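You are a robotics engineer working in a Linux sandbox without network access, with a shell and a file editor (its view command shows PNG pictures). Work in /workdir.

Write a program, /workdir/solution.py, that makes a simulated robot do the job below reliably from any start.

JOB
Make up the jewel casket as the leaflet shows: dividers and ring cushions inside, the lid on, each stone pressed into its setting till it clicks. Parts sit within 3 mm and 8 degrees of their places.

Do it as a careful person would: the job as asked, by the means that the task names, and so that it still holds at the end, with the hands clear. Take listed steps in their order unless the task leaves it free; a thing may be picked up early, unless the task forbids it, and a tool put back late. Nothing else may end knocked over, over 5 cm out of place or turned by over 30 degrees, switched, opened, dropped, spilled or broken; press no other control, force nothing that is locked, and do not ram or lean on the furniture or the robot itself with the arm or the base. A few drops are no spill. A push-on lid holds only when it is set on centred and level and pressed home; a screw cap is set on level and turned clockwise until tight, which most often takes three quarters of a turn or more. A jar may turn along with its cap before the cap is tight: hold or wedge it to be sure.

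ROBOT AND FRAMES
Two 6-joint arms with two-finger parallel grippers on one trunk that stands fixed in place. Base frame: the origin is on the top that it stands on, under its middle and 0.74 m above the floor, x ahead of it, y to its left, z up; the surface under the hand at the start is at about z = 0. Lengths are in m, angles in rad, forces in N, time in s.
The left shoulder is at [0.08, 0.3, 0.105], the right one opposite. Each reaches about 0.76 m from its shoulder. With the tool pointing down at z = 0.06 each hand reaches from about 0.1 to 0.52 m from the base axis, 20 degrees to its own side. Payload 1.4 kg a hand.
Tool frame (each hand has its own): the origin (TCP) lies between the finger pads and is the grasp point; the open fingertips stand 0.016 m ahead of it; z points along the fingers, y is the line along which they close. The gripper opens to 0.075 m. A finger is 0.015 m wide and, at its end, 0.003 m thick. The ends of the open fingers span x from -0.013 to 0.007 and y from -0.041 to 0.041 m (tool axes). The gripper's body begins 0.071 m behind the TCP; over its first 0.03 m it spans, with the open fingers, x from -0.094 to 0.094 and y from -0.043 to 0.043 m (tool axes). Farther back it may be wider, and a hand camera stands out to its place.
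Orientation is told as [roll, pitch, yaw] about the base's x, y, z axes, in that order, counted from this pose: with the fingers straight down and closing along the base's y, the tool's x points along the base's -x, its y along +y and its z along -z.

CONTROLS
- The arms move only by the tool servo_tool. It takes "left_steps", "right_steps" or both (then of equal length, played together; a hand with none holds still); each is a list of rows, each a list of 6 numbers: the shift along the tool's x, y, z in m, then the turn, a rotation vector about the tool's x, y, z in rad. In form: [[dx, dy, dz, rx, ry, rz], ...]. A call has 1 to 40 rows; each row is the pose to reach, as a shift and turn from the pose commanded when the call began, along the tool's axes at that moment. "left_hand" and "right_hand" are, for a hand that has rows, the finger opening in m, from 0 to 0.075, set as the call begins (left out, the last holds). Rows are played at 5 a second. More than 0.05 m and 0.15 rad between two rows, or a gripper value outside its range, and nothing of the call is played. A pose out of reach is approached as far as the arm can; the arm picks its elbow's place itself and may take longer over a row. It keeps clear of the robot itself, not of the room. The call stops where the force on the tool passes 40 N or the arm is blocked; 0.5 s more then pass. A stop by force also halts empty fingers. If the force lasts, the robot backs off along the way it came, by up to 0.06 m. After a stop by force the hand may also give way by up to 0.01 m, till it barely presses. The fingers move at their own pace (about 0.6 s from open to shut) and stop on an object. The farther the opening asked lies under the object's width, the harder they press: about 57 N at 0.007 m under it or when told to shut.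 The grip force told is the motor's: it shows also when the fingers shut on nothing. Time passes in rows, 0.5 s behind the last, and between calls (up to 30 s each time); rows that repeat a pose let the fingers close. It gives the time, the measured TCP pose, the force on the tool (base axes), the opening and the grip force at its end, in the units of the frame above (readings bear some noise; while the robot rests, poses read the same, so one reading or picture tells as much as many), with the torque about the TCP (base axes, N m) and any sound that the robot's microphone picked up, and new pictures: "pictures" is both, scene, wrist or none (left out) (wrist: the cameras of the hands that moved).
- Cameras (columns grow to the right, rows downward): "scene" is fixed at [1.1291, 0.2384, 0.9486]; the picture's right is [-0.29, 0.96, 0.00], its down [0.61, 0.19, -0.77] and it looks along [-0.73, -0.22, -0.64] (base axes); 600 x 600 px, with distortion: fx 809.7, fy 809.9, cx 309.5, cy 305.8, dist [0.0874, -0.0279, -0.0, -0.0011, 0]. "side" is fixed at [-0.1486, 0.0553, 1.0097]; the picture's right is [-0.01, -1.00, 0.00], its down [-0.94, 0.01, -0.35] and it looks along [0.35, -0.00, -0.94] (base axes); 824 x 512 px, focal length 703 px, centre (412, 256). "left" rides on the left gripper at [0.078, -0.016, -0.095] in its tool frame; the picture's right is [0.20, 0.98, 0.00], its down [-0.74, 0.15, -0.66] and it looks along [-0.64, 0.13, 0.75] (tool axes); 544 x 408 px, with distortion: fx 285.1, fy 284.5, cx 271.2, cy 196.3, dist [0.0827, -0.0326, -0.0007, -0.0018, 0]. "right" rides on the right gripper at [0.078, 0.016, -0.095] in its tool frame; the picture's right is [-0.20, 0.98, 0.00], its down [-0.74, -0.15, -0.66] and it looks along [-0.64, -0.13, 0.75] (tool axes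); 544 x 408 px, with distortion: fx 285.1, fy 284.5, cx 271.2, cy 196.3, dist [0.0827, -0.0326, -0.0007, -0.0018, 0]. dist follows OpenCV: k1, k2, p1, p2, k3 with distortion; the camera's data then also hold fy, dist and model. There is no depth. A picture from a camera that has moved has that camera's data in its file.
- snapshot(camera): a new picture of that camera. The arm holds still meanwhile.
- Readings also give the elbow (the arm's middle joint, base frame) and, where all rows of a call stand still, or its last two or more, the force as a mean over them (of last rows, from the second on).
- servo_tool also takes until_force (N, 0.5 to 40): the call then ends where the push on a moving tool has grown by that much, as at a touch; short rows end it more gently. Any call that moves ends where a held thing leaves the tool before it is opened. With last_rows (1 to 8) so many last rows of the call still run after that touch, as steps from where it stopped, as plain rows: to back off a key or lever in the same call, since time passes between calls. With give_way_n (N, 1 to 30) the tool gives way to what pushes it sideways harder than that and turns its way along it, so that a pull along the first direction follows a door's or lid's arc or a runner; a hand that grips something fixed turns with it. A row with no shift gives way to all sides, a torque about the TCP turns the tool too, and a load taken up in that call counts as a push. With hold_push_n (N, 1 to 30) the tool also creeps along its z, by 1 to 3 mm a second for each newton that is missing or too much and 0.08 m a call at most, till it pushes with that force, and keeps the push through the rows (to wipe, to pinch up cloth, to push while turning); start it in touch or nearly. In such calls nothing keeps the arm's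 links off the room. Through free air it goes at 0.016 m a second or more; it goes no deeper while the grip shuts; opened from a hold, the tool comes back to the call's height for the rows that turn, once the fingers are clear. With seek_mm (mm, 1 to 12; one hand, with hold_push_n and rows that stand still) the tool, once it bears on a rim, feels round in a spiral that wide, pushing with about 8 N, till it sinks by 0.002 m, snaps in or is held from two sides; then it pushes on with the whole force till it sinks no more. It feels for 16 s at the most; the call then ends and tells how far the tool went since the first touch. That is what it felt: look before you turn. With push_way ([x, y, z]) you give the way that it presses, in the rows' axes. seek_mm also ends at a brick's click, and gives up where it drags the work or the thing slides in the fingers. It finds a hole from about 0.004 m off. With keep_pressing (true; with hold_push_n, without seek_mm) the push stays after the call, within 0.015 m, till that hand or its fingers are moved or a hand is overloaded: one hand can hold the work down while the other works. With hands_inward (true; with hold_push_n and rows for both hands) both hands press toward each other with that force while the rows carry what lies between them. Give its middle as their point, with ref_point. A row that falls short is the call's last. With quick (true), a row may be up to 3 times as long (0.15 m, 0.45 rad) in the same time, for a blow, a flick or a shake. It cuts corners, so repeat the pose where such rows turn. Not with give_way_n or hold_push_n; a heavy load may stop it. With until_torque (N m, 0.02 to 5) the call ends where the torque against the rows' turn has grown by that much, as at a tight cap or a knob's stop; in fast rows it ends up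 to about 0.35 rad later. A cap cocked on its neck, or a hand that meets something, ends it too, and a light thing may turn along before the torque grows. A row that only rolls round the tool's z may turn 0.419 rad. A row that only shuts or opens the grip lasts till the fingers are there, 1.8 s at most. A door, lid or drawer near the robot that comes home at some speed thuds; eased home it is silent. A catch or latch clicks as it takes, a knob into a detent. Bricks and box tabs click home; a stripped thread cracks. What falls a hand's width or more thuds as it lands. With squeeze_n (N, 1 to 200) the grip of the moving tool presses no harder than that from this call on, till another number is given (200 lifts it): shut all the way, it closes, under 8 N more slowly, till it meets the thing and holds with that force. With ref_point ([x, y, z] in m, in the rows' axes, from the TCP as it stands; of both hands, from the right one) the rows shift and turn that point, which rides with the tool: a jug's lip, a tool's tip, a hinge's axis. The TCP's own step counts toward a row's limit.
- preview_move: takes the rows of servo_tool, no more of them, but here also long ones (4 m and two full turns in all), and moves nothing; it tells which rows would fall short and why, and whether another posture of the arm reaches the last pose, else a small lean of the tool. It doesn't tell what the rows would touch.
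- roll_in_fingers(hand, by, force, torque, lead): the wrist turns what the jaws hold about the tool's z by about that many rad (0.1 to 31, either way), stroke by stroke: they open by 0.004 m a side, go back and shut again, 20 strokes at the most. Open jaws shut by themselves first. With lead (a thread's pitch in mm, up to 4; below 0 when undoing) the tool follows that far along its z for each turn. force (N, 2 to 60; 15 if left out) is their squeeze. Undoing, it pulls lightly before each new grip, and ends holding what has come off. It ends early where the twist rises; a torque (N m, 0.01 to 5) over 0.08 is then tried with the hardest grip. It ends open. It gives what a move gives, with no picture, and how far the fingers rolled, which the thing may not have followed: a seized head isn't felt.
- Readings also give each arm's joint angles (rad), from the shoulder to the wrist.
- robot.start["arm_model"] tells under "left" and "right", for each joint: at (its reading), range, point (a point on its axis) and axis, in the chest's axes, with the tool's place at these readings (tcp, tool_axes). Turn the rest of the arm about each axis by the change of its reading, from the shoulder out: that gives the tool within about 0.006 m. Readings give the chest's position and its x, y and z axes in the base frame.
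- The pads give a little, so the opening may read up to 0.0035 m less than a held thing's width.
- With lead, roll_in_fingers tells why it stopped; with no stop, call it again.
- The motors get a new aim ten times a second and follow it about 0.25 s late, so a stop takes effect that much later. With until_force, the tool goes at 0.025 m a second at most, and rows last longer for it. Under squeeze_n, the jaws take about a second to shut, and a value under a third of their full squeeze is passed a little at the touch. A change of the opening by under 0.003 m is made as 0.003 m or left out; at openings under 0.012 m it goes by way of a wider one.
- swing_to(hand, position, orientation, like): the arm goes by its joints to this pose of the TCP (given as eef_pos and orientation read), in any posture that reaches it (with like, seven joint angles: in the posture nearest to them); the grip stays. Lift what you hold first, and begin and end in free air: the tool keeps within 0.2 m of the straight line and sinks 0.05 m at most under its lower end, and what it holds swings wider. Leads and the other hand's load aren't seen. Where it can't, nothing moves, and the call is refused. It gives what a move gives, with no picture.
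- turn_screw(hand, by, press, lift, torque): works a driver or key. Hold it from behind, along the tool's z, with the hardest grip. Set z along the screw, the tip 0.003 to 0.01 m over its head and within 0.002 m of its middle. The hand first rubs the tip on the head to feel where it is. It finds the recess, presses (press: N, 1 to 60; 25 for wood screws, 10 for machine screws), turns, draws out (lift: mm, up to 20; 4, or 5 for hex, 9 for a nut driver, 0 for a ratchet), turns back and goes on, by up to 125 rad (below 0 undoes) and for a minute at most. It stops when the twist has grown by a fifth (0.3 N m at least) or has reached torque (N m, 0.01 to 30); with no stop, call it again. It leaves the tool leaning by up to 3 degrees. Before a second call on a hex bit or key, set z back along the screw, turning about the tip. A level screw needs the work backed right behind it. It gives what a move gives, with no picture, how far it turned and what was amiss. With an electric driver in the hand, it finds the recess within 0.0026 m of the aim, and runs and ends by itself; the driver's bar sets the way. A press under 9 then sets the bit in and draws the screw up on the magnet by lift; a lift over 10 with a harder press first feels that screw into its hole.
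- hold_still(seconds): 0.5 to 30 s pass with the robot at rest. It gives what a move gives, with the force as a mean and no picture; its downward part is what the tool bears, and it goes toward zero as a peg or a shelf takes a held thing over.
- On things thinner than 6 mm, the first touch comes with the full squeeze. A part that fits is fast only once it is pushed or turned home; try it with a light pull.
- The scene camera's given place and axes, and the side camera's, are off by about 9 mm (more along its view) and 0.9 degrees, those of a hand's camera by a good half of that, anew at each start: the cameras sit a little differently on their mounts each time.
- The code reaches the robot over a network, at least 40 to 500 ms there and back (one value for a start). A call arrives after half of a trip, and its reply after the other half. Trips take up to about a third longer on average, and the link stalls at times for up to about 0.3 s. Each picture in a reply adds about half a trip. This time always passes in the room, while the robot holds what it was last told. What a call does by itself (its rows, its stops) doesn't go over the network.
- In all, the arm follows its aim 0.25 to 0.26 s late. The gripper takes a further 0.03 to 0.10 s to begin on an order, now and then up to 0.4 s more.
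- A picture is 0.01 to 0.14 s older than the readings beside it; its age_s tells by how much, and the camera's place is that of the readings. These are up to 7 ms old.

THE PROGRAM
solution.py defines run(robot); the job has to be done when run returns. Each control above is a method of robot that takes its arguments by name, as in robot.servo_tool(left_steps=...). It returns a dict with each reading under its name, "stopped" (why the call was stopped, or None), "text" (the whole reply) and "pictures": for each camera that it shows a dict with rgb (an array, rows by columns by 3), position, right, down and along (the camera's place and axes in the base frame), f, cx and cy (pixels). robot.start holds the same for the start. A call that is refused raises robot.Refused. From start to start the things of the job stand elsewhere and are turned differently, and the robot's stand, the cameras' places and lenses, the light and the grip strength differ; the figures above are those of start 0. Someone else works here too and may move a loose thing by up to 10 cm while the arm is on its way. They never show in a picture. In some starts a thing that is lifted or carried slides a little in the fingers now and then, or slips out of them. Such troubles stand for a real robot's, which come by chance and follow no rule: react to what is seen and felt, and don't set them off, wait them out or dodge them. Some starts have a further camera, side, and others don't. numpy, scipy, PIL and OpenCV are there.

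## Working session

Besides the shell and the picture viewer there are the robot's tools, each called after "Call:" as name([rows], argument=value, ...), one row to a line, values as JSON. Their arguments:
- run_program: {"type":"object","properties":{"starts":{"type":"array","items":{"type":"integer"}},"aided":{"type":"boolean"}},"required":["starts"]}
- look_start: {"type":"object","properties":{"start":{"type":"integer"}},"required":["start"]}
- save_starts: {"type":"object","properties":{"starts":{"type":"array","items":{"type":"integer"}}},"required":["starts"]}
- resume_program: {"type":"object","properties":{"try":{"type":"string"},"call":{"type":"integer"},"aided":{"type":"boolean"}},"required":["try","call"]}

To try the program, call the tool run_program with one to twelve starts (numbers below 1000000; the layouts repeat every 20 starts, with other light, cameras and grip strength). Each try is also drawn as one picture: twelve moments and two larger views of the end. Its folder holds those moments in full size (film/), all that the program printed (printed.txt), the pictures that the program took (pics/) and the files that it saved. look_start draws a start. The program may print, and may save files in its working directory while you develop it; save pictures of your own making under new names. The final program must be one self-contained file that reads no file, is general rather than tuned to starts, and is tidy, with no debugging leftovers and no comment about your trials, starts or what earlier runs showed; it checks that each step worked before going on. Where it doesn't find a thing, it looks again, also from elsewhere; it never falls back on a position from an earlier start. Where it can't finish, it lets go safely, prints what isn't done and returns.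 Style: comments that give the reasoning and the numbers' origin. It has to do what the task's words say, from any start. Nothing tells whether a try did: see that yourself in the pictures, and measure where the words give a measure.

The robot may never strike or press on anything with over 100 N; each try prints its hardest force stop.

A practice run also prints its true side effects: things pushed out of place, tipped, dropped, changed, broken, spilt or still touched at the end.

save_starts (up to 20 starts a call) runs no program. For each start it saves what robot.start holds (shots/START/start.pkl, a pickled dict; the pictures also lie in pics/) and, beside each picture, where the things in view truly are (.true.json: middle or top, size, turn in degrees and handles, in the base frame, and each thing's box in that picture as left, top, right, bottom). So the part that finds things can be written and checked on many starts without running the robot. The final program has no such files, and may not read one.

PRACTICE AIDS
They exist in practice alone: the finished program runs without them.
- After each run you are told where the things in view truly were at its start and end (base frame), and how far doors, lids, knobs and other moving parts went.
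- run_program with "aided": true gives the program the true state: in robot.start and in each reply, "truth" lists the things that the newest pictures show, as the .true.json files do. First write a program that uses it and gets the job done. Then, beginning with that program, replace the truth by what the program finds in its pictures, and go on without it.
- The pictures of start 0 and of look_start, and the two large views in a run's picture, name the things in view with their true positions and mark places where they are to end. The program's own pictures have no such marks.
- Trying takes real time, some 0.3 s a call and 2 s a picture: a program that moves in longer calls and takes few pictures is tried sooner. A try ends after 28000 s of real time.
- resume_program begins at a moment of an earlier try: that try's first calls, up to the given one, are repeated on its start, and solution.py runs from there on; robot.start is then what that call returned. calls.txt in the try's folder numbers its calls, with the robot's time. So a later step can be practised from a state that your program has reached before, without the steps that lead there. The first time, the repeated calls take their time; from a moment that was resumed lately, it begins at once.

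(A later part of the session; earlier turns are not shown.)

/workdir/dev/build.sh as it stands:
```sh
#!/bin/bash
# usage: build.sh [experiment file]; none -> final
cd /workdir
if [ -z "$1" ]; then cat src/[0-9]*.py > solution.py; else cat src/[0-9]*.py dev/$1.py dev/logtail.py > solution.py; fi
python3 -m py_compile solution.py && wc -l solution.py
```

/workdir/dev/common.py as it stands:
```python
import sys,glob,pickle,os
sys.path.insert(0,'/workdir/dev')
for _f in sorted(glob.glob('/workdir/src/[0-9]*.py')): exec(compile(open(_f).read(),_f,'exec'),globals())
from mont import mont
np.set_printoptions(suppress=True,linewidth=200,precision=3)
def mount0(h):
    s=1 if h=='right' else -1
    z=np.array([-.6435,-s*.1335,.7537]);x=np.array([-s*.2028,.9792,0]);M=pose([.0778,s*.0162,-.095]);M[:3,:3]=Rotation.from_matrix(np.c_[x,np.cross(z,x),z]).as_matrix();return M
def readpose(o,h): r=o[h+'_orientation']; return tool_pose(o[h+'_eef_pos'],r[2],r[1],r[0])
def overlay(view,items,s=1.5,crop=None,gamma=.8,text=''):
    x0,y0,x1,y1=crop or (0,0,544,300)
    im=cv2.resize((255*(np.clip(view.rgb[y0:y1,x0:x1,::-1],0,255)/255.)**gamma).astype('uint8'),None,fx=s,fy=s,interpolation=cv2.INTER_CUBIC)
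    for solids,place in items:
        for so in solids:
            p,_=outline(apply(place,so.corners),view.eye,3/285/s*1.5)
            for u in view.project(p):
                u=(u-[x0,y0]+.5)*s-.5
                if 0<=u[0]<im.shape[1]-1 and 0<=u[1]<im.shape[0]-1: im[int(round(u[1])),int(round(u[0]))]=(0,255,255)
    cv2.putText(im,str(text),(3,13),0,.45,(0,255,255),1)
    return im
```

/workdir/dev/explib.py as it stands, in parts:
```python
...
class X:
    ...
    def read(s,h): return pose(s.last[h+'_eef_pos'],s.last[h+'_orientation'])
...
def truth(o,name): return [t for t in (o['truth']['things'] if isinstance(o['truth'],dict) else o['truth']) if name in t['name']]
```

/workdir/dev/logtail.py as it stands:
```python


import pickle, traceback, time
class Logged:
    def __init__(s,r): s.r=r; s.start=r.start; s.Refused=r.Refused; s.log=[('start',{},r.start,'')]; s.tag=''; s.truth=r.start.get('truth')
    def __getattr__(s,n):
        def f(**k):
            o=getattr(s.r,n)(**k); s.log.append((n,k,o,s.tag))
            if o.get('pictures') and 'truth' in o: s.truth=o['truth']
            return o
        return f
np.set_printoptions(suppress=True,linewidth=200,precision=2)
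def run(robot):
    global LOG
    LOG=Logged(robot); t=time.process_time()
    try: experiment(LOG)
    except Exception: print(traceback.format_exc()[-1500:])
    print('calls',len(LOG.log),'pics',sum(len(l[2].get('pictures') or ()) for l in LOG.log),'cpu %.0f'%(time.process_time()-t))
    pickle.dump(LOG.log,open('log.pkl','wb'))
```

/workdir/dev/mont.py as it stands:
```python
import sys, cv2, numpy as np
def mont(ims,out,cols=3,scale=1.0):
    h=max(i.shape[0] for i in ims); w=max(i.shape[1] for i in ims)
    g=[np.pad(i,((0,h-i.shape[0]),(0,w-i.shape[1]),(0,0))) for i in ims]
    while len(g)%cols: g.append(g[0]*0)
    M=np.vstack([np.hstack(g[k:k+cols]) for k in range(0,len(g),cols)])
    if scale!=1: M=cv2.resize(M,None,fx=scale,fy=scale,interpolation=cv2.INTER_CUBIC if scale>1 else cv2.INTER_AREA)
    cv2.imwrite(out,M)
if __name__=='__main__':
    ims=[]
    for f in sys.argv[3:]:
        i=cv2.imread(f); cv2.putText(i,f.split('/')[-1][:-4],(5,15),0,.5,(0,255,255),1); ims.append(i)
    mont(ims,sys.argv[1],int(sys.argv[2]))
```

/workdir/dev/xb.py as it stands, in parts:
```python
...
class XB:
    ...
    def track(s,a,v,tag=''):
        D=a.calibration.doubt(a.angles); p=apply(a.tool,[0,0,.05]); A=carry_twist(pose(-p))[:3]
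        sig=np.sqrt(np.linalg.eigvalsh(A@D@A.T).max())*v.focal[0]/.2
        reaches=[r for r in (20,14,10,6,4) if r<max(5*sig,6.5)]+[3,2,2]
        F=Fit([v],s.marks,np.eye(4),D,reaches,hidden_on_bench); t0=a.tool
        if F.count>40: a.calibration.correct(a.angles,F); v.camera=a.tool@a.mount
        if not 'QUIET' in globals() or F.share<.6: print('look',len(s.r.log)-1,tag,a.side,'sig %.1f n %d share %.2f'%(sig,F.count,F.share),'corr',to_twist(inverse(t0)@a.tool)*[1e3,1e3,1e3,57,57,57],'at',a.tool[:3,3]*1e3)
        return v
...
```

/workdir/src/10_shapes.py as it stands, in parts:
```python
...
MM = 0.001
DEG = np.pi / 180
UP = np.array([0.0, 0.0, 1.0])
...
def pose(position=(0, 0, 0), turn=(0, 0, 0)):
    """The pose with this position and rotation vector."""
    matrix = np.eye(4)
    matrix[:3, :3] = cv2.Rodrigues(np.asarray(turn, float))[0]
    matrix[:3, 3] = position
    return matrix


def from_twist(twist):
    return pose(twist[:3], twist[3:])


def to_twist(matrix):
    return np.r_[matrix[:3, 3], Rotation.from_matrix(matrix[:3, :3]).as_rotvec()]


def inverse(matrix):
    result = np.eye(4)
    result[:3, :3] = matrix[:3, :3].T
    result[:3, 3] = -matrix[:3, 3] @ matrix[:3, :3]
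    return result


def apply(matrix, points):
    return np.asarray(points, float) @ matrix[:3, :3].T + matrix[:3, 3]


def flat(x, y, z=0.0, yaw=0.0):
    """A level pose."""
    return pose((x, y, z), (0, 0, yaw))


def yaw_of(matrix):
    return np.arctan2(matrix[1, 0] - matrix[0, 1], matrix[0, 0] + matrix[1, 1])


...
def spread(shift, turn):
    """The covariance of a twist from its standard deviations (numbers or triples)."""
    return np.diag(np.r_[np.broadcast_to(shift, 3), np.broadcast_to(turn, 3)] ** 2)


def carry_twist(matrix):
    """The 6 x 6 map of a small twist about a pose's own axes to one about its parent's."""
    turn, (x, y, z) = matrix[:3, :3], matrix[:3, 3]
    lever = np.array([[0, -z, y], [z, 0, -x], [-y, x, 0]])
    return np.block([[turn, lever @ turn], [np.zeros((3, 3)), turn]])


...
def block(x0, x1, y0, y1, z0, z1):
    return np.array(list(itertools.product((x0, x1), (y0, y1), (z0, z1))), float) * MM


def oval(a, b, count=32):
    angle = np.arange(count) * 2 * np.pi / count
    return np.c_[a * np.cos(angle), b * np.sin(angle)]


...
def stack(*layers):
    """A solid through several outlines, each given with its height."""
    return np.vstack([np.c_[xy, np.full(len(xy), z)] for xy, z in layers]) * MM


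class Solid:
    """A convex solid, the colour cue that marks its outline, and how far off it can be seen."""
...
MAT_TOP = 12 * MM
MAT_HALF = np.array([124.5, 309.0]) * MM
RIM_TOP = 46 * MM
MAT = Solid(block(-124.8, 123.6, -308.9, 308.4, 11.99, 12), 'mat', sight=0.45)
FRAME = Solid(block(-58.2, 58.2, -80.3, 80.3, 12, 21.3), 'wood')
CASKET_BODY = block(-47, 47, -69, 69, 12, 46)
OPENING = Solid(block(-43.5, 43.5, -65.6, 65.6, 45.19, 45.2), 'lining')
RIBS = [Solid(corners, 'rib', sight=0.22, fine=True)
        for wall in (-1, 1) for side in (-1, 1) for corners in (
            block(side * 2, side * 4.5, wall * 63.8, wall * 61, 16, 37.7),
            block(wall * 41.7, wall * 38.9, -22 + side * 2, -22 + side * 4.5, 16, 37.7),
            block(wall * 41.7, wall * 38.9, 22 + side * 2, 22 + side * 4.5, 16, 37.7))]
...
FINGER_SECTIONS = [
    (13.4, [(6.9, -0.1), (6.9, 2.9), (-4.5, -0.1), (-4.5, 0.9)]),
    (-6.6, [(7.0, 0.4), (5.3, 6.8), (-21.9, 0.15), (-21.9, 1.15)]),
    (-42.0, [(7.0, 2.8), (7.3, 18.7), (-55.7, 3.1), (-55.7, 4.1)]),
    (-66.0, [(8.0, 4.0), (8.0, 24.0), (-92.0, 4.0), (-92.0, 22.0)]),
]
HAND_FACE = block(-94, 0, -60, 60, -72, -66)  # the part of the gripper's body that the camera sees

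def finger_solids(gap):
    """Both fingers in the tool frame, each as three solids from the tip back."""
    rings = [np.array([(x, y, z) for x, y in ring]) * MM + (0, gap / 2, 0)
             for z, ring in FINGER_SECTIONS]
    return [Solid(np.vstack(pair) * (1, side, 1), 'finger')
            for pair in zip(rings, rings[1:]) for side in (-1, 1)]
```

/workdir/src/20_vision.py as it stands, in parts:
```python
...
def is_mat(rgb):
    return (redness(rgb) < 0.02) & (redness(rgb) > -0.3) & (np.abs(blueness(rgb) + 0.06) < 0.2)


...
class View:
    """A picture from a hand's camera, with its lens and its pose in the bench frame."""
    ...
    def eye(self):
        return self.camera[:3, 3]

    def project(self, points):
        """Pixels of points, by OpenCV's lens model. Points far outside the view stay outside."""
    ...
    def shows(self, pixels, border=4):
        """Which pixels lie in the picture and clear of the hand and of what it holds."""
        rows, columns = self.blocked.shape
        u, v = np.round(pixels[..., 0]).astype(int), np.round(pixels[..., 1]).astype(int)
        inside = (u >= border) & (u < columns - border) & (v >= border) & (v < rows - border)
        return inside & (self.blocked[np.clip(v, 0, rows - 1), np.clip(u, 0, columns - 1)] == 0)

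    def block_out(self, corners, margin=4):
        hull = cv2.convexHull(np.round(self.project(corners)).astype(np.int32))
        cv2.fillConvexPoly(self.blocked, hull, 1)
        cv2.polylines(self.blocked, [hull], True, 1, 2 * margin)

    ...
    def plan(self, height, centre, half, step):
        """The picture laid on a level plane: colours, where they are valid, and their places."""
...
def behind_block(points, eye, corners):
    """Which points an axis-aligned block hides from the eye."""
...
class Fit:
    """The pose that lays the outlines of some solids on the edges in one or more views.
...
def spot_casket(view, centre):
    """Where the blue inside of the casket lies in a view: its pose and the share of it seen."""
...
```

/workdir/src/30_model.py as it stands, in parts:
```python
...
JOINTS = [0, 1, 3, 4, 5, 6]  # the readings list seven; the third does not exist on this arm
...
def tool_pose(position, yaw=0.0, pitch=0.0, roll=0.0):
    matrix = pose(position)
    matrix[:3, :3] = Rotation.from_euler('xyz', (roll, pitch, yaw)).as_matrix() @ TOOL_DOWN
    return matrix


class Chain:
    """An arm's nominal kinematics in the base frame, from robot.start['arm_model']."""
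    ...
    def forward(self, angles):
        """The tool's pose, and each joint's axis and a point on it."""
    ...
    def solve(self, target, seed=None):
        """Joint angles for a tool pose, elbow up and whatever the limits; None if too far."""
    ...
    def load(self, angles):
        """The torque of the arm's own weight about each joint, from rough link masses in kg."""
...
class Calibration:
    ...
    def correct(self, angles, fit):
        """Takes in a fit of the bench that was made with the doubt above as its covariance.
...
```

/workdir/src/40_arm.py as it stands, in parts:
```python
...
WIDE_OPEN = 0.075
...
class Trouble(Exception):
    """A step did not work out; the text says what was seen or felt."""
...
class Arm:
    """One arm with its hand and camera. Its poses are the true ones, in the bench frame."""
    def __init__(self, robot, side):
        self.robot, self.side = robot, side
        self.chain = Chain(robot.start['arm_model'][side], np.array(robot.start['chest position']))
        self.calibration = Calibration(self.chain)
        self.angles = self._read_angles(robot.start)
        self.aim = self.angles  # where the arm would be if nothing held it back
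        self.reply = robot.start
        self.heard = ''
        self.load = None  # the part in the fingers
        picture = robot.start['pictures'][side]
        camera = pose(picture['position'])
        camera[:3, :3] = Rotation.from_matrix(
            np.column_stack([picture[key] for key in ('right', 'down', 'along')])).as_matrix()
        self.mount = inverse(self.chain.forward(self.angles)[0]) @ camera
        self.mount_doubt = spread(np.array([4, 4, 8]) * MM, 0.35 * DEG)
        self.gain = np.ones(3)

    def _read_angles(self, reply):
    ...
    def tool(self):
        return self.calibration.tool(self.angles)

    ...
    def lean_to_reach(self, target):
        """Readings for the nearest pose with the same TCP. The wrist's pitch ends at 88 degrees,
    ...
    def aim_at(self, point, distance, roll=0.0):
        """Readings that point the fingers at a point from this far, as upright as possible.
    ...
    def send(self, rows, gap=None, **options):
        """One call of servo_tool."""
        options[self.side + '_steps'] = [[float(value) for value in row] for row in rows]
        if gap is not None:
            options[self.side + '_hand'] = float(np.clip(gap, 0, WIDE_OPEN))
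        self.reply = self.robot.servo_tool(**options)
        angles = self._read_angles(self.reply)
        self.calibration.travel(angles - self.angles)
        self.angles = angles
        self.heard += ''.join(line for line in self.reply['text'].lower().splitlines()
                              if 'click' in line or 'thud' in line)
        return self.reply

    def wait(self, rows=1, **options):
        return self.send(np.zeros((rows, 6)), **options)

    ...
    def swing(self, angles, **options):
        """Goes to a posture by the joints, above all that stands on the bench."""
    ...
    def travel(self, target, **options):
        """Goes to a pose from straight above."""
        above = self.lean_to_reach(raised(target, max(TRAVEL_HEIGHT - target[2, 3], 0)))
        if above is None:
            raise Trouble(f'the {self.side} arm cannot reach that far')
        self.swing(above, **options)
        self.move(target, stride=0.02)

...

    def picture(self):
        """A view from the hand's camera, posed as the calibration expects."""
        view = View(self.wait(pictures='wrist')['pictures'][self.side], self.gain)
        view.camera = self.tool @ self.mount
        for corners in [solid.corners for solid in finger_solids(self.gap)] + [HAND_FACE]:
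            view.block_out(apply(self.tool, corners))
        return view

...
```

```bash
cd /workdir; cat > tmp/s.py <<'EOF'
import sys;sys.path.insert(0,'dev')
from common import *
L=pickle.load(open('runs/008_start8/log.pkl','rb'));st=L[0][2];h='right';ch=Chain(st['arm_model'][h],np.array([0,0,.105]))
T=readpose(st,h);prev=None;pc=None
for i,(n,k,o,t) in enumerate(L):
    if h+'_steps' in k:
        T=T@from_twist(np.array(k[h+'_steps'][-1]));R=readpose(o,h);q=ch.solve(R,np.array(o[h+'_joint angles'])[JOINTS])
        if o['stopped']: T=R
        qc=ch.solve(T,q)
        if prev is not None and (312<i<345 or 354<i<386): print(i,t[:12],len(k[h+'_steps']),'dc',((qc-pc)*1e3).round(0).astype(int),'dq',((q-prev)*1e3).round(1),'c-q',((qc-q)*1e3).round(0).astype(int))
        prev=q;pc=qc
print(L[390][2]['text'])
print(L[391][2]['text'][-400:])
EOF
python3 tmp/s.py | sed 's/  */ /g'
```

```text
313 lid hover 1 dc [ 0 1 0 3 -1 -2] dq [ 2.2 4.6 -8.3 8.6 0.9 0.2] c-q [-2 -1 2 0 -2 -4]
314 lid hover 3 dc [ -1 10 69 -80 -2 -2] dq [ -1.5 9.6 63. -72.6 -0. 0.5] c-q [-2 0 8 -7 -4 -7]
315 lid hover 1 dc [-1 1 6 -8 -2 -3] dq [ -0.4 -2.6 16.4 -15.8 -0.2 -7.4] c-q [-2 3 -2 1 -6 -3]
316 lid hover 1 dc [ 0 3 -10 8 -2 2] dq [-3. 1.7 -6.9 6.5 -6.9 -1. ] c-q [ 1 5 -6 3 0 1]
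317 lid hover 1 dc [ 1 1 -4 2 4 3] dq [-0.7 0.8 -2.6 -1.1 -0.5 -0.8] c-q [ 2 5 -7 6 4 5]
318 lid hover 1 dc [ 1 1 -1 3 4 4] dq [ 1.5 3.8 -7.8 8.6 7.8 8.6] c-q [ 2 2 -1 1 0 0]
319 lid hover 1 dc [ 0 -3 7 -5 -2 -2] dq [ 0.3 -0.2 8.8 -8.6 -0. 0.3] c-q [ 2 -1 -3 4 -2 -3]
320 lid at 1 dc [0 0 0 0 0 0] dq [-0.1 -0.4 1. -0.6 0. -0.1] c-q [ 2 0 -4 5 -2 -3]
321 lid at 5 dc [0 0 0 0 0 0] dq [-0.5 0.5 -0.8 0.9 -3.9 -0.5] c-q [ 3 -1 -3 4 2 -2]
322 lid gripped 1 dc [0 0 0 0 0 0] dq [0. 0. 0. 0. 0. 0.] c-q [ 3 -1 -3 4 2 -2]
323 lid gripped 4 dc [ 0 -18 -93 112 0 0] dq [ 1.4 -8.2 -81.9 102.2 1.1 -0.6] c-q [ 1 -11 -14 13 1 -2]
324 lid lifted 1 dc [0 0 0 0 0 0] dq [ 0.1 0.7 0.2 -0.9 -0. 0.1] c-q [ 1 -12 -14 14 1 -2]
325 lid lifted 3 dc [ 0 -3 -190 194 0 0] dq [ 0.6 -1.2 -195. 195.3 -0.3 2.6] c-q [ 0 -14 -10 13 1 -5]
326 lid lifted 6 dc [ 438 165 -269 37 -2 431] dq [ 442.4 172.8 -292.2 47.4 -0.2 431.1] c-q [ -5 -21 13 2 0 -4]
327 lid lifted 2 dc [ -6 45 27 -16 -4 -2] dq [ -7.3 37.6 37.7 -21.4 0.3 -7.1] c-q [ -4 -14 2 8 -4 1]
328 lid over 1 dc [0 0 0 0 0 0] dq [-0.2 1.6 -1.4 1.8 -0.5 -0.2] c-q [ -4 -16 4 6 -4 1]
329 lid over 2 dc [ -2 1 47 -47 -4 6] dq [ -1.5 -2.6 56.9 -52.9 -2.5 5.5] c-q [ -4 -13 -6 12 -5 2]
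330 lid over 1 dc [ -1 3 -11 6 -2 2] dq [ 0.4 0.8 -3.3 2.5 -0. 2.4] c-q [ -6 -10 -14 15 -7 2]
331 lid over 1 dc [-1 3 -8 4 -2 0] dq [-2.2 -1. 0.9 0.1 -0. 0.8] c-q [ -4 -7 -22 19 -9 1]
332 lid over 1 dc [ 1 4 -9 4 -2 -1] dq [ 0.1 3.5 -18.8 9.3 0.6 1.1] c-q [ -3 -6 -12 13 -11 -1]
333 lid over 1 dc [ 1 0 10 -5 -2 -2] dq [ 0.5 5.3 1.6 0.8 -6.2 -1.5] c-q [ -3 -12 -3 7 -7 -2]
334 lid hover 1 dc [0 0 0 0 0 0] dq [-0.2 -0.5 2.5 -1.9 0. -0.2] c-q [ -3 -11 -6 9 -7 -2]
335 lid hover 1 dc [ 1 -6 7 -4 4 0] dq [-1.9 -0.8 7.3 -4.5 -0.5 -1.9] c-q [ 0 -16 -6 9 -2 0]
336 lid hover 1 dc [ 3 -5 0 0 5 1] dq [ 2.4 -7.4 7.5 -6.8 1.8 2.5] c-q [ 0 -13 -14 16 1 -2]
337 lid hover 1 dc [ 2 2 -8 7 4 -1] dq [ 1.5 2.9 -17.5 15.7 3.9 -0.5] c-q [ 0 -14 -4 7 0 -2]
338 lid hover 1 dc [ 1 -1 10 -8 1 0] dq [-1. -0.5 4.8 -4.3 0. -1. ] c-q [ 2 -14 1 3 1 -1]
339 lid hover 1 dc [ 1 0 5 -5 1 0] dq [ 1.9 1.8 1.3 -1.9 4.9 -3.2] c-q [ 2 -16 5 0 -3 2]
340 lid hover 1 dc [ 1 -3 30 -28 -4 2] dq [ 0.1 -6. 33.5 -32.6 -3.8 2.1] c-q [ 2 -13 1 5 -3 2]
341 lid hover 1 dc [ 0 -1 13 -12 -1 1] dq [ 0.6 -3.3 14.9 -12.7 -3.9 1.6] c-q [ 2 -11 -1 5 0 1]
342 lid hover 1 dc [ 0 0 13 -12 -1 1] dq [ -0.3 -0.3 11.7 -11.3 -0. -0.3] c-q [ 3 -11 0 4 -1 2]
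343 lid hover 1 dc [ 0 0 12 -12 0 0] dq [ 0.1 0.2 0.6 -1.8 0.3 0.1] c-q [ 3 -11 11 -6 -1 2]
344 lid hover 1 dc [ 0 0 12 -12 0 0] dq [ 1.1 -14.5 21.4 -18.8 2.1 1.1] c-q [ 1 4 2 1 -3 1]
355 lid after 3 dc [ -1 5 196 -209 -5 0] dq [ -5.4 -2.9 201.8 -209.2 -4.3 1.6] c-q [ 2 -4 -4 15 -1 -2]
356 turq hover 1 dc [0 0 0 0 0 0] dq [ 0.1 -1. 0.4 0.5 -0. 0.1] c-q [ 2 -3 -5 15 -1 -2]
357 turq hover 2 dc [ 4 25 42 -64 0 1] dq [ 5.6 24.7 42.1 -63.9 -1.3 3.6] c-q [ 0 -3 -5 15 -1 -5]
358 turq hover 3 dc [ 2 28 59 -87 0 -1] dq [ 7.5 30.7 56. -86.6 0.9 5.5] c-q [ -6 -5 -2 15 -1 -11]
359 turq hover 1 dc [-6 -1 2 0 0 -7] dq [-1.9 -0.9 6.4 -7.5 -0.7 -8.9] c-q [-10 -6 -7 22 -1 -9]
360 turq hover 1 dc [-5 0 -5 7 0 0] dq [-6. 2.4 -3.3 9.9 -0.5 -4.1] c-q [-8 -8 -8 19 0 -5]
361 turq hover 1 dc [-1 -3 -2 -2 0 4] dq [-3.9 -2.1 1.7 -6.6 0.4 5.1] c-q [ -6 -9 -11 24 0 -6]
362 turq hover 1 dc [ 3 -1 -3 4 0 1] dq [ 1.2 -0.9 -0.9 1.8 -0. 1.2] c-q [ -4 -9 -14 25 0 -7]
363 turq hover 1 dc [ 2 0 -2 2 0 0] dq [-0.2 0.3 -0.3 -0. 0. -0.2] c-q [ -1 -9 -16 28 0 -7]
364 turq at 1 dc [0 0 0 0 0 0] dq [0. 0. 0. 0. 0. 0.] c-q [ -1 -9 -16 28 0 -7]
365 turq at 4 dc [0 0 0 0 0 0] dq [ 0.2 0.1 -0.6 2.5 0.8 0.2] c-q [ -2 -9 -15 25 -1 -7]
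366 turq gripped 1 dc [0 0 0 0 0 0] dq [-0.2 0.3 -0.3 -0. 0. -0.2] c-q [ -1 -9 -15 25 -1 -7]
367 turq gripped 4 dc [ -1 -35 -93 128 0 -1] dq [ -4.4 -39.4 -91.2 134.6 -1.2 -4.4] c-q [ 2 -5 -16 19 1 -3]
368 turq lifted 1 dc [0 0 0 0 0 0] dq [ 1.1 0.7 -0.3 -0.5 -0. 1.1] c-q [ 1 -6 -16 19 1 -4]
369 turq lifted 3 dc [ -1 -26 -194 219 0 -1] dq [ -1.4 -29.8 -189.4 219.2 0. -1.4] c-q [ 1 -2 -20 19 1 -4]
370 turq lifted 6 dc [ 217 572 -667 85 0 162] dq [ 210.3 563.2 -667.6 85.5 -1. 154.3] c-q [ 7 7 -20 19 2 3]
371 turq lifted 2 dc [ 8 6 119 -117 0 6] dq [ 11.5 4. 112.4 -113.9 2.4 11.4] c-q [ 4 8 -13 16 0 -2]
372 turq over 1 dc [0 0 0 0 0 0] dq [-0.2 -0.3 0.8 -0.5 0. -0.2] c-q [ 5 9 -14 17 0 -2]
373 turq over 2 dc [ -1 7 47 -48 -2 -5] dq [ -0.9 8.6 42. -40.8 -2.2 -5.9] c-q [ 4 7 -9 10 0 -1]
374 turq over 1 dc [-1 -1 4 -7 0 -1] dq [ 1.7 6.4 1.1 -7. 1.9 1.7] c-q [ 1 0 -6 10 -2 -3]
375 turq over 1 dc [-2 -7 3 0 -2 -2] dq [-2.8 0.7 -1.4 2.2 -2.4 -0.8] c-q [ 2 -8 -2 8 -1 -4]
376 turq over 1 dc [-1 -8 4 -2 0 -1] dq [-2. -5.3 8.1 -7.4 -2. -0. ] c-q [ 3 -11 -6 13 1 -6]
377 turq over 1 dc [ 0 -3 -4 5 2 -1] dq [ 1.9 -4.4 -3.2 6.1 2.5 -5.1] c-q [ 1 -9 -7 13 1 -2]
378 turq hover 1 dc [0 0 0 0 0 0] dq [ 0.5 -0.4 0.4 -1. 0.2 0.5] c-q [ 0 -9 -8 14 0 -2]
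379 turq hover 1 dc [-2 1 -1 0 2 4] dq [-2.8 -1.8 3.1 -3.4 -0.5 -1.8] c-q [ 1 -6 -12 18 2 4]
380 turq hover 1 dc [-1 3 -4 3 2 6] dq [-0.3 2.3 -2.9 2.6 -0.5 3.7] c-q [ 1 -5 -13 18 5 6]
381 turq hover 1 dc [-1 1 -1 1 2 3] dq [ 1.4 2.3 -11.3 10.8 7.7 8.4] c-q [-1 -7 -3 9 -1 1]
382 turq hover 1 dc [-1 -1 10 -9 -4 -4] dq [-5.3 1.1 0.5 -7.5 -7.8 -7.2] c-q [ 3 -9 6 7 3 4]
383 turq hover 1 dc [ 3 -2 9 -3 2 1] dq [ 2.2 -4. 19.1 -9.6 1.7 3.2] c-q [ 4 -7 -4 14 3 1]
384 turq hover 1 dc [ 2 3 4 -8 1 -1] dq [ 3.3 0.5 7.5 -11.2 -0.3 4.3] c-q [ 2 -4 -8 17 4 -4]
385 turq hover 1 dc [ 2 1 10 -11 0 1] dq [ 1.1 0.8 3.7 -4.7 -1. -0.9] c-q [ 3 -3 -1 10 5 -2]
time_s: 456.0
left_eef_pos: [0.2462, 0.3913, 0.1537]
left_orientation: [-0.019, -0.012, 0.436]
left_ft_force: [-0.5, -0.5, 0.1]
left_mean force: [0.05, 0.06, 0.0]
left_moment: [0.02, 0.03, -0.02]
left_finger_gap: 0.0161
left_gripper_force: 0.1
left_joint angles: [-0.466, -0.086, 0.0, 1.792, 1.424, 1.552, -0.031]
left_elbow: [0.0578, 0.2991, 0.368]
right_eef_pos: [0.2858, -0.0513, 0.0696]
right_orientation: [0.009, -0.021, 0.571]
right_ft_force: [1.4, -0.4, 16.7]
right_mean force: [1.74, 0.97, 15.88]
right_moment: [-0.1, 0.02, 0.0]
right_finger_gap: 0.0123
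right_gripper_force: 56.0
right_joint angles: [0.803, 0.403, 0.0, 1.555, 1.161, 1.567, 0.232]
right_elbow: [0.1459, -0.2111, 0.3479]
right joints allow a turn about the tool's z of: [1.92, -2.269]
chest position: [0.0, -0.0, 0.105]
chest axes: [[1.0, 0.0, 0.0002], [0.0, 1.0, 0.0], [-0.0002, 0.0, 1.0]]
heard: snap
stops so far: 1, the hardest at 53 N
.62]
right_moment: [-0.09, -0.07, 0.0]
right_finger_gap: 0.0123
right_gripper_force: 56.0
right_joint angles: [0.803, 0.384, 0.0, 1.587, 1.131, 1.567, 0.232]
right_elbow: [0.1428, -0.214, 0.35]
right joints allow a turn about the tool's z of: [1.92, -2.269]
chest position: [0.0, -0.0, 0.105]
chest axes: [[1.0, 0.0, 0.0003], [0.0, 1.0, 0.0], [-0.0003, 0.0, 1.0]]
stops so far: 1, the hardest at 53 N
```

```bash
cd /workdir
cat > tmp/s.py <<'EOF'
import sys;sys.path.insert(0,'dev')
from common import *
for f,h,end in(('007_start0','left',999),('008_start8','left',999),('008_start8','right',346)):
  L=pickle.load(open(f'runs/{f}/log.pkl','rb'));st=L[0][2];ch=Chain(st['arm_model'][h],np.array([0,0,.105]))
  T=readpose(st,h);E=[];Tq=[]
  for i,(n,k,o,t) in enumerate(L[:end]):
    if h+'_steps' in k:
        T=T@from_twist(np.array(k[h+'_steps'][-1]));R=readpose(o,h);q=ch.solve(R,np.array(o[h+'_joint angles'])[JOINTS])
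        qc=ch.solve(T,q);F,A,P=ch.forward(q);J=np.r_[np.cross(A,F[:3,3]-P).T,A.T]
        E.append(qc-q);Tq.append(-J.T@np.r_[o.get(h+'_mean force',o[h+'_ft_force']),o[h+'_moment']])
  E=np.array(E);Tq=np.array(Tq);dE=np.diff(E,axis=0);dT=np.diff(Tq,axis=0)
  print(f,h,'K',[(round(np.polyfit(dE[:,j],dT[:,j],1)[0],1),round(np.corrcoef(dE[:,j],dT[:,j])[0,1],2)) for j in range(6)],'tq sd',Tq.std(0))
L=pickle.load(open(f'runs/008_start8/log.pkl','rb'))
for i in (345,346,347,348,349,350,387,388,389,390,391,392,393,394):
    n,k,o,t=L[i];R=readpose(o,h);q=ch.solve(R,np.array(o[h+'_joint angles'])[JOINTS]);F,A,P=ch.forward(q);J=np.r_[np.cross(A,F[:3,3]-P).T,A.T]
    print(i,k.get('hold_push_n'),q,-J.T@np.r_[o[h+'_ft_force'],o[h+'_moment']],o[h+'_ft_force'],o[h+'_moment'])
EOF
python3 tmp/s.py | sed 's/np.float64//g; s/  */ /g'
```

```text
007_start0 left K [((-7.7), (-0.07)), ((45.8), (0.62)), ((34.3), (0.33)), ((11.7), (0.16)), ((3.6), (0.09)), ((-2.7), (-0.09))] tq sd [0.168 1.194 0.826 0.341 0.095 0.048]
008_start8 left K [((2.1), (0.02)), ((11.9), (0.13)), ((29.6), (0.23)), ((-0.3), (-0.0)), ((-3.3), (-0.06)), ((-2.1), (-0.07))] tq sd [0.185 0.388 0.59 0.41 0.088 0.062]
008_start8 right K [((11.2), (0.08)), ((-6.2), (-0.06)), ((17.0), (0.17)), ((10.4), (0.11)), ((6.2), (0.12)), ((-2.4), (-0.13))] tq sd [0.197 0.546 0.595 0.386 0.092 0.038]
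345 None [0.831 0.662 1.141 1.333 1.562 0.26 ] [ 0.133 0.508 0.821 0.447 -0.169 0.046] [2.1, 1.7, 1.5] [-0.18, 0.0, 0.06]
346 15 [0.832 0.636 1.186 1.292 1.564 0.26 ] [-0.102 3.07 2.057 -0.04 -0.016 0.037] [0.8, 1.1, 8.3] [-0.15, -0.06, 0.06]
347 28 [0.833 0.594 1.253 1.229 1.562 0.261] [ 0.016 7.57 4.787 -0.391 0.038 0. ] [0.8, 0.8, 20.5] [-0.23, -0.08, 0.02]
348 None [0.833 0.594 1.254 1.229 1.562 0.261] [ 0.328 7.522 4.717 -0.434 -0.018 -0.012] [1.2, 0.2, 20.4] [-0.19, -0.03, -0.02]
349 None [0.833 0.594 1.254 1.228 1.562 0.261] [ 0.301 7.619 4.661 -0.536 -0.04 0.005] [0.8, -0.2, 20.6] [-0.18, -0.08, -0.01]
350 None [0.83 0.596 1.264 1.219 1.561 0.259] [0.009 0.075 0.107 0.027 0. 0.028] [0.3, 0.2, 0.3] [-0.03, 0.04, 0.03]
387 None [0.801 0.434 1.506 1.21 1.567 0.232] [ 0.008 0.976 0.62 -0.101 0.01 -0.009] [-0.1, -0.1, 2.9] [0.03, -0.06, -0.01]
388 None [0.801 0.434 1.507 1.21 1.567 0.232] [ 0.151 1.022 0.58 -0.209 -0.026 0.035] [0.1, -0.6, 3.2] [0.03, 0.0, 0.01]
389 10 [0.801 0.432 1.511 1.204 1.566 0.232] [0.239 3.171 2.746 0.204 0.001 0.02 ] [2.4, 1.5, 9.8] [-0.01, 0.02, 0.02]
390 20 [0.802 0.404 1.555 1.161 1.567 0.231] [ 0.438 5.211 3.647 -0.545 -0.09 0.042] [1.4, -0.4, 16.7] [-0.1, 0.02, 0.0]
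391 30 [0.803 0.385 1.585 1.132 1.568 0.232] [ 0.389 8.642 5.707 -1.134 -0.016 0.049] [0.3, -1.4, 27.6] [-0.09, -0.07, 0.0]
392 None [0.802 0.385 1.585 1.131 1.566 0.232] [ 0.188 8.293 5.345 -1.229 0.08 0.004] [-0.5, -1.3, 26.6] [-0.11, -0.06, -0.02]
393 None [0.798 0.385 1.584 1.13 1.561 0.23 ] [-0.125 8.392 5.817 -0.846 0.275 -0.104] [-0.2, 0.6, 26.7] [-0.12, -0.06, -0.06]
394 None [0.801 0.384 1.588 1.122 1.561 0.234] [ 0.259 7.684 4.898 -1.222 -0.084 0.014] [-0.4, -1.5, 24.8] [-0.26, -0.1, -0.02]
```

```bash
cd /workdir
cat > tmp/s.py <<'EOF'
import sys;sys.path.insert(0,'dev')
from common import *
ims=[]
cyl=lambda x,y,r,z0,z1: Solid(stack((oval(r,r)+(x,y),z0),(oval(r,r)+(x,y),z1)),'x')
S=[cyl(0,0,42,0,35),cyl(0,0,22,0,400)]+[s for y in(-300,300) for s in(cyl(60,y,38,0,75),Solid(block(24,96,y-100,y+100,0,15),'x'))]
for i,c in((0,'scene'),(0,'side'),(6,'scene'),(12,'scene')):
    st=pickle.load(open(f'shots/{i}/start.pkl','rb'));p=st['pictures'][c];v=View(p,np.ones(3));v.camera=pose(p['position']);v.camera[:3,:3]=np.c_[p['right'],p['down'],p['along']]
    u=v.project([[0.03,-.12,.05]])[0].astype(int);x0=max(u[0]-170,0);y0=max(min(u[1]-110,v.rgb.shape[0]-220),0)
    ims.append(overlay(v,[(S,np.eye(4))],2,(x0,y0,x0+340,y0+220),.6))
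mont(ims,'tmp/m.png',2)
EOF
python3 tmp/s.py
```

```text
(no output)
```

View /workdir/tmp/m.png

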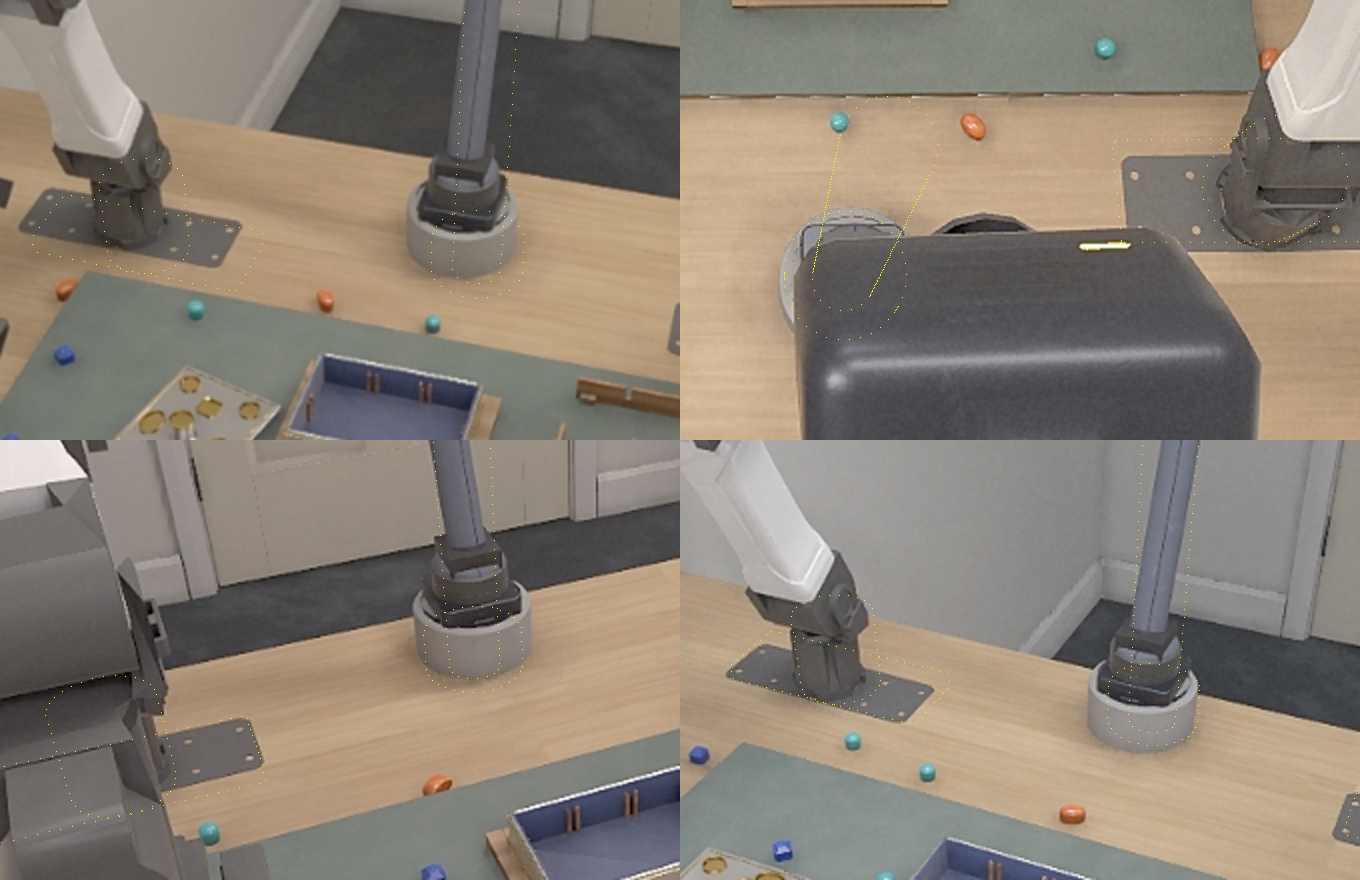

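```bash
cd /workdir; python3 - <<'EOF'
p='/workdir/src/10_shapes.py'
s=open(p).read()
s+='''

def hand_points(gap):
    """Points all over the hand, closest together at the fingertips, for finding collisions."""
    rings = np.array([[(x, y, z) for x, y in ring] for z, ring in FINGER_SECTIONS]) * MM
    rings[0, :, 2] = FINGERTIP
    points = []
    for level in (0, 0.15, 0.3, 0.5, 0.75, 1, 1.2, 1.45, 1.7, 2, 2.5, 3):
        k = min(int(level), 2)
        ring = rings[k] + (rings[k + 1] - rings[k]) * (level - k)
        points += [ring[:2] + (ring[2:] - ring[:2]) * share for share in np.linspace(0, 1, 5)]
    finger = np.vstack(points) + (0, gap / 2, 0)
    return np.vstack([finger, finger * (1, -1, 1), HAND_BODY])


class Obstacle:
    """An upright prism with half sizes (a, b) between two heights; round if b is None."""

    def __init__(self, place, a, b, bottom, top):
        self.into = inverse(place)
        self.half, self.radius = ((0, 0), a) if b is None else ((a, b), 0)
        self.middle, self.half_height = (bottom + top) / 2, (top - bottom) / 2

    def distance(self, points):
        local = apply(self.into, points)
        over = np.abs(local[:, :2]) - self.half
        aside = np.linalg.norm(np.maximum(over, 0), axis=1) + np.minimum(over.max(1), 0)
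        aside -= self.radius
        above = np.abs(local[:, 2] - self.middle) - self.half_height
        return (np.hypot(np.maximum(aside, 0), np.maximum(above, 0))
                + np.minimum(np.maximum(aside, above), 0))


def clearance(points, obstacles):
    return min((obstacle.distance(points).min() for obstacle in obstacles), default=1.0)
'''
s=s.replace('''HAND_FACE = block''','''FINGERTIP = 14.5 * MM  # ahead of the TCP, found by touching the mat
HAND_BODY = np.array(  # the gripper's body as the task gives it, then the wrist behind it
    list(itertools.product(np.linspace(-94, 94, 13), np.linspace(-43, 43, 7), (-71, -105)))
    + list(itertools.product(np.linspace(-90, 0, 4), (-45, 0, 45), (-140, -180, -220)))) * MM
HAND_FACE = block''')
open(p,'w').write(s)
EOF
cat > src/60_bench.py <<'EOF'


# ---------------------------------------------------------------- the bench

class Bench:
    """What is known of the bench and the things on it, and the looking that keeps it known."""

    def __init__(self, robot):
        self.arms = [Arm(robot, 'right'), Arm(robot, 'left')]
        self.casket = np.eye(4)
        self.casket_untouched = True
        self.leaflet = None
        self.parts = []

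    # ------------------------------------------------------------ keeping the arms calibrated

    def look(self, arm):
        """Takes a picture and corrects the arm's calibration by the board's outlines in it."""
        view = arm.picture()
        arm.calibrate_mount(view)
        self._track(arm, view)
        return view

    def _track(self, arm, view):
        marks = [MAT, FRAME] + ([OPENING] + RIBS if self.casket_untouched else [])
        doubt = arm.calibration.doubt(arm.angles)
        ahead = carry_twist(pose(-apply(arm.tool, (0, 0, 0.05))))[:3]
        pixels = np.sqrt(np.linalg.eigvalsh(ahead @ doubt @ ahead.T).max()) * view.focal[0] / 0.2
        reaches = [reach for reach in (20, 14, 10) if reach < 5 * pixels] + [6, 4, 3, 2, 2]
        fit = Fit([view], marks, np.eye(4), doubt, reaches, hidden_on_bench)
        if fit.count > 40 and fit.share > 0.4:
            arm.calibration.correct(arm.angles, fit)
            view.camera = arm.tool @ arm.mount
        return fit

    def find_board(self, arm):
        """Finds the casket from the base frame; from then on the arm works in the bench frame."""
        known = [apply(inverse(other.calibration.base), (0, 0, 0)) for other in self.arms
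                 if other.placed]
        # Both arms must reach the casket, so it stands near the middle line, about 0.3 m ahead.
        guesses = known + [np.array([0.29, y, 0]) for y in (-0.07, 0.08, -0.22, 0.22)]
        for _ in range(9):
            angles = arm.aim_at(guesses.pop(0), 0.17) if guesses else None
            if angles is None:
                continue
            arm.swing(angles, gap=WIDE_OPEN)
            view = arm.picture()
            arm.calibrate_mount(view)
            place, share = spot_casket(view, (0.3, 0))
            fit = Fit([view], [OPENING, FRAME], place, spread(0.01, 0.08), (14, 10, 7, 5, 3),
                      hidden_on_bench)
            if share > 0.6 and fit.share > 0.5:
                middle = apply(fit.place, UP * 0.03)
                arm.calibration.base = inverse(flat(*middle[:2], 0, yaw_of(fit.place)))
                arm.placed = True
                view.camera = arm.tool @ arm.mount
                self._track(arm, view)
                arm.balance_colours(view)
                return view
            if share > 0.15:
                guesses.insert(0, place[:3, 3])
        raise Trouble(f'the {arm.side} camera did not find the casket')

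    # ------------------------------------------------------------ what is in the way

    def furniture(self):
        """The tall things. Until the leaflet is located, it counts as wide and near."""
        base = self.arms[0].calibration.base
        things = [Obstacle(base, 0.05, None, 0, 0.045), Obstacle(base, 0.04, None, 0, 0.095),
                  Obstacle(base, 0.022, None, 0, 1.0)]  # the mast between the arms
        for arm in self.arms:
            foot = pose(arm.foot)
            things += [Obstacle(foot, 0.04, None, 0, 0.06), Obstacle(foot, 0.06, None, 0.06, 0.16)]
        place, half_width = (flat(0.135, 0), 0.3) if self.leaflet is None else (self.leaflet, 0.212)
        slab = place @ pose(turn=(0, LEAFLET_LEAN, 0)) @ pose((0.1, 0, 0))
        return things + [Obstacle(slab, 0.1, half_width, -0.1, LEAFLET_LENGTH)]

    def park(self, arm):
        """Brings an arm out to its own side, clear of the other one."""
        outward = 1 if arm.side == 'left' else -1
        place = tool_pose(arm.foot + (0.14, outward * 0.1, 0.15), outward * 0.6)
        if np.linalg.norm(arm.tool[:3, 3] - place[:3, 3]) > 0.03:
            arm.swing(arm.lean_to_reach(place))

    def use(self, arm):
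        for other in self.arms:
            if other is not arm:
                self.park(other)

    # ------------------------------------------------------------ searching

    def _seen_from(self, arm, angles, cells):
        """Which cells a view from this posture would show close and clear."""
        view = arm.blank_view(arm.calibration.tool(angles))
        near = np.linalg.norm(cells - view.eye, axis=1) < 0.38
        pixels = view.project(cells)
        shown = view.shows(pixels + np.array([(0, 0), (9, 0), (-9, 0), (0, 9)])[:, None], 14).all(0)
        return shown & near & ~behind_block(cells, view.eye, CASKET_BODY * (1.25, 1.15, 1))

    def viewpoints(self, interest):
        """Yields an arm and a posture at a time, each showing the most of what is still unseen.
        The interest is a function that gives a weight for each place on the table."""
        cells = np.array(list(itertools.product(np.arange(-0.26, 0.27, 0.02),
                                                np.arange(-0.5, 0.51, 0.02), [0.012])))
        furniture = self.furniture()
        weights = interest(cells) * np.all([thing.distance(cells) > 0 for thing in furniture], 0)
        options = []
        for arm, x, y, roll in itertools.product(self.arms, (-0.16, -0.07, 0.02, 0.1),
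                                                 np.arange(-0.4, 0.41, 0.1), (-1.3, 0, 1.3)):
            aim = np.array([x, y, 0])
            angles = arm.aim_at(aim, 0.16, roll)
            if angles is None or not 0.1 < np.linalg.norm(aim - arm.foot) < 0.46:
                continue
            if clearance(apply(arm.calibration.tool(angles), hand_points(WIDE_OPEN)),
                         furniture) > 0.025:
                options.append((arm, angles, self._seen_from(arm, angles, cells)))
        last = None
        while options:
            gains = [weights[seen].sum() * (1.5 if arm is last else 1) for arm, _, seen in options]
            last, angles, seen = options.pop(int(np.argmax(gains)))
            weights = np.where(seen, weights * 0.1, weights)
            yield last, angles
EOF
python3 - <<'EOF'
p='/workdir/src/40_arm.py'
s=open(p).read()
old=s[s.index("    def picture(self)"):]
s=s.replace(old,'''    def _view(self, picture, tool, gap):
        view = View(picture, self.gain)
        view.camera = tool @ self.mount
        for corners in [solid.corners for solid in finger_solids(gap)] + [HAND_FACE]:
            view.block_out(apply(tool, corners))
        return view

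    def picture(self):
        """A view from the hand's camera, posed as the calibration expects."""
        return self._view(self.wait(pictures='wrist')['pictures'][self.side], self.tool, self.gap)

    def blank_view(self, tool):
        """The geometry of a view from another pose, for planning."""
        return self._view(self.robot.start['pictures'][self.side], tool, WIDE_OPEN)

    def calibrate_mount(self, view):
        """The camera sits some millimetres off its stated place; the empty fingers show where.
        A few views at different openings fix it to about 0.1 mm."""
        opening = round(self.gap, 2)
        if self.load is not None or self.gap < 0.01 or self.mount_views.count(opening) >= 3:
            return
        in_hand = copy.copy(view)
        in_hand.camera, in_hand.blocked = self.mount, np.zeros_like(view.blocked)
        fit = Fit([in_hand], finger_solids(self.gap), np.eye(4), self.mount_doubt,
                  (6, 3, 2) if self.mount_views else (30, 20, 12, 6, 3, 2), hidden_on_fingers)
        if fit.share > 0.35:
            self.mount, self.mount_doubt = inverse(fit.place) @ self.mount, fit.covariance
            self.mount_views.append(opening)
            view.camera = self.tool @ self.mount

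    def balance_colours(self, view):
        """Scales the colour channels so that the mat always looks the same, whatever the light."""
        colours, valid, points = view.plan(MAT_TOP, (0, 0), MAT_HALF - 0.01, 4 * MM)
        valid &= (np.abs(points[..., :2]) > (0.065, 0.09)).any(-1) & is_mat(colours)
        if valid.sum() > 100:
            change = MAT_COLOUR / np.median(colours[valid], axis=0)
            self.gain = self.gain * change
            view.rgb *= change.astype(np.float32)
''')
s=s.replace('''        self.gain = np.ones(3)
''','''        self.mount_views = []
        self.gain = np.ones(3)
        self.placed = False  # whether it knows where the bench is
''')
s=s.replace('''        self.heard += ''.join(line for line in self.reply['text'].lower().splitlines()
                              if 'click' in line or 'thud' in line)
''','''        self.heard += str(self.reply.get('heard') or '')
''')
open(p,'w').write(s)
p='/workdir/src/10_shapes.py'
s=open(p).read()
s=s.replace('''RIM_TOP = 46 * MM
''','''MAT_COLOUR = np.array([72.0, 80.0, 74.0])
LEAFLET_LEAN, LEAFLET_LENGTH = 26.5 * DEG, 0.297  # an A3 sheet on an easel, facing the robot
RIM_TOP = 46 * MM
''')
open(p,'w').write(s)
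EOF
cat > dev/x3.py <<'EOF'


def experiment(robot):
    B=Bench(robot); V=[]; T={}
    origin=np.array([t for t in robot.start['truth'] if 'long' in t['name']][0]['centre'])+[.085,-.2,-.023]
    def upd():
        for t in robot.truth: T[t['name'],tuple(np.round(t['centre'],2))]=t
    def keep(a,v,tag): V.append(dict(side=a.side,i=len(robot.log)-1,tag=tag,camera=v.camera,tool=a.tool,gap=a.gap,gain=a.gain)); upd()
    upd()
    for a in B.arms:
        a.calibrate_mount(View(robot.start['pictures'][a.side],a.gain)); v=B.find_board(a); keep(a,v,'boot'); print(a.side,'gain',a.gain,len(robot.log)); B.park(a)
    core=lambda c: ((np.abs(c[:,0])<.2)&(np.abs(c[:,1])<.41))*1.
    for k,(a,q) in zip(range(9),B.viewpoints(core)):
        B.use(a); a.swing(q); v=a.picture(); a.calibrate_mount(v); t0=a.tool; F=B._track(a,v); keep(a,v,'survey')
        print('survey',a.side,a.tool[:3,3]*1e3,'n %d share %.2f'%(F.count,F.share),to_twist(inverse(t0)@a.tool)*[1e3,1e3,1e3,57,57,57])
    rng=np.random.default_rng(1); done=[]
    for t in sorted(T.values(),key=lambda t:t['centre'][1]):
        if not any(n in t['name'] for n in('stone','cushion','lid')) or any(np.linalg.norm(np.subtract(t['centre'],d))<.01 for d in done): continue
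        done.append(t['centre']); c=np.array(t['centre'])-origin; a=min(B.arms,key=lambda a:np.linalg.norm(c-a.foot)); B.use(a); n=0; r0=rng.uniform(-.6,.6)
        if 'stone' in t['name'] and t['tilt']==0 and rng.random()<.5: continue
        for roll,ahead in [(r0+.6,.05),(r0-.6,0)]+[(rng.uniform(-1.7,1.7),rng.uniform(0,.06)) for _ in range(20)]:
            h=np.arctan2(*(c-a.foot)[1::-1])+roll; P=tool_pose(c+[-ahead*np.cos(h),-ahead*np.sin(h),.075 if 'lid' in t['name'] else .06],h); q=a.lean_to_reach(P)
            if q is None: continue
            P=a.calibration.tool(q)
            if clearance(apply(P,hand_points(.075)),B.furniture()+[Obstacle(np.eye(4),.05,.07,0,.046)])<.012: continue
            a.travel(P); keep(a,B.look(a),t['name']); n+=1
            if n==2: break
    for a in B.arms: B.park(a)
    pickle.dump((V,list(T.values()),origin),open('views.pkl','wb'))
EOF
dev/build.sh x3
```

```text
1046 solution.py
```

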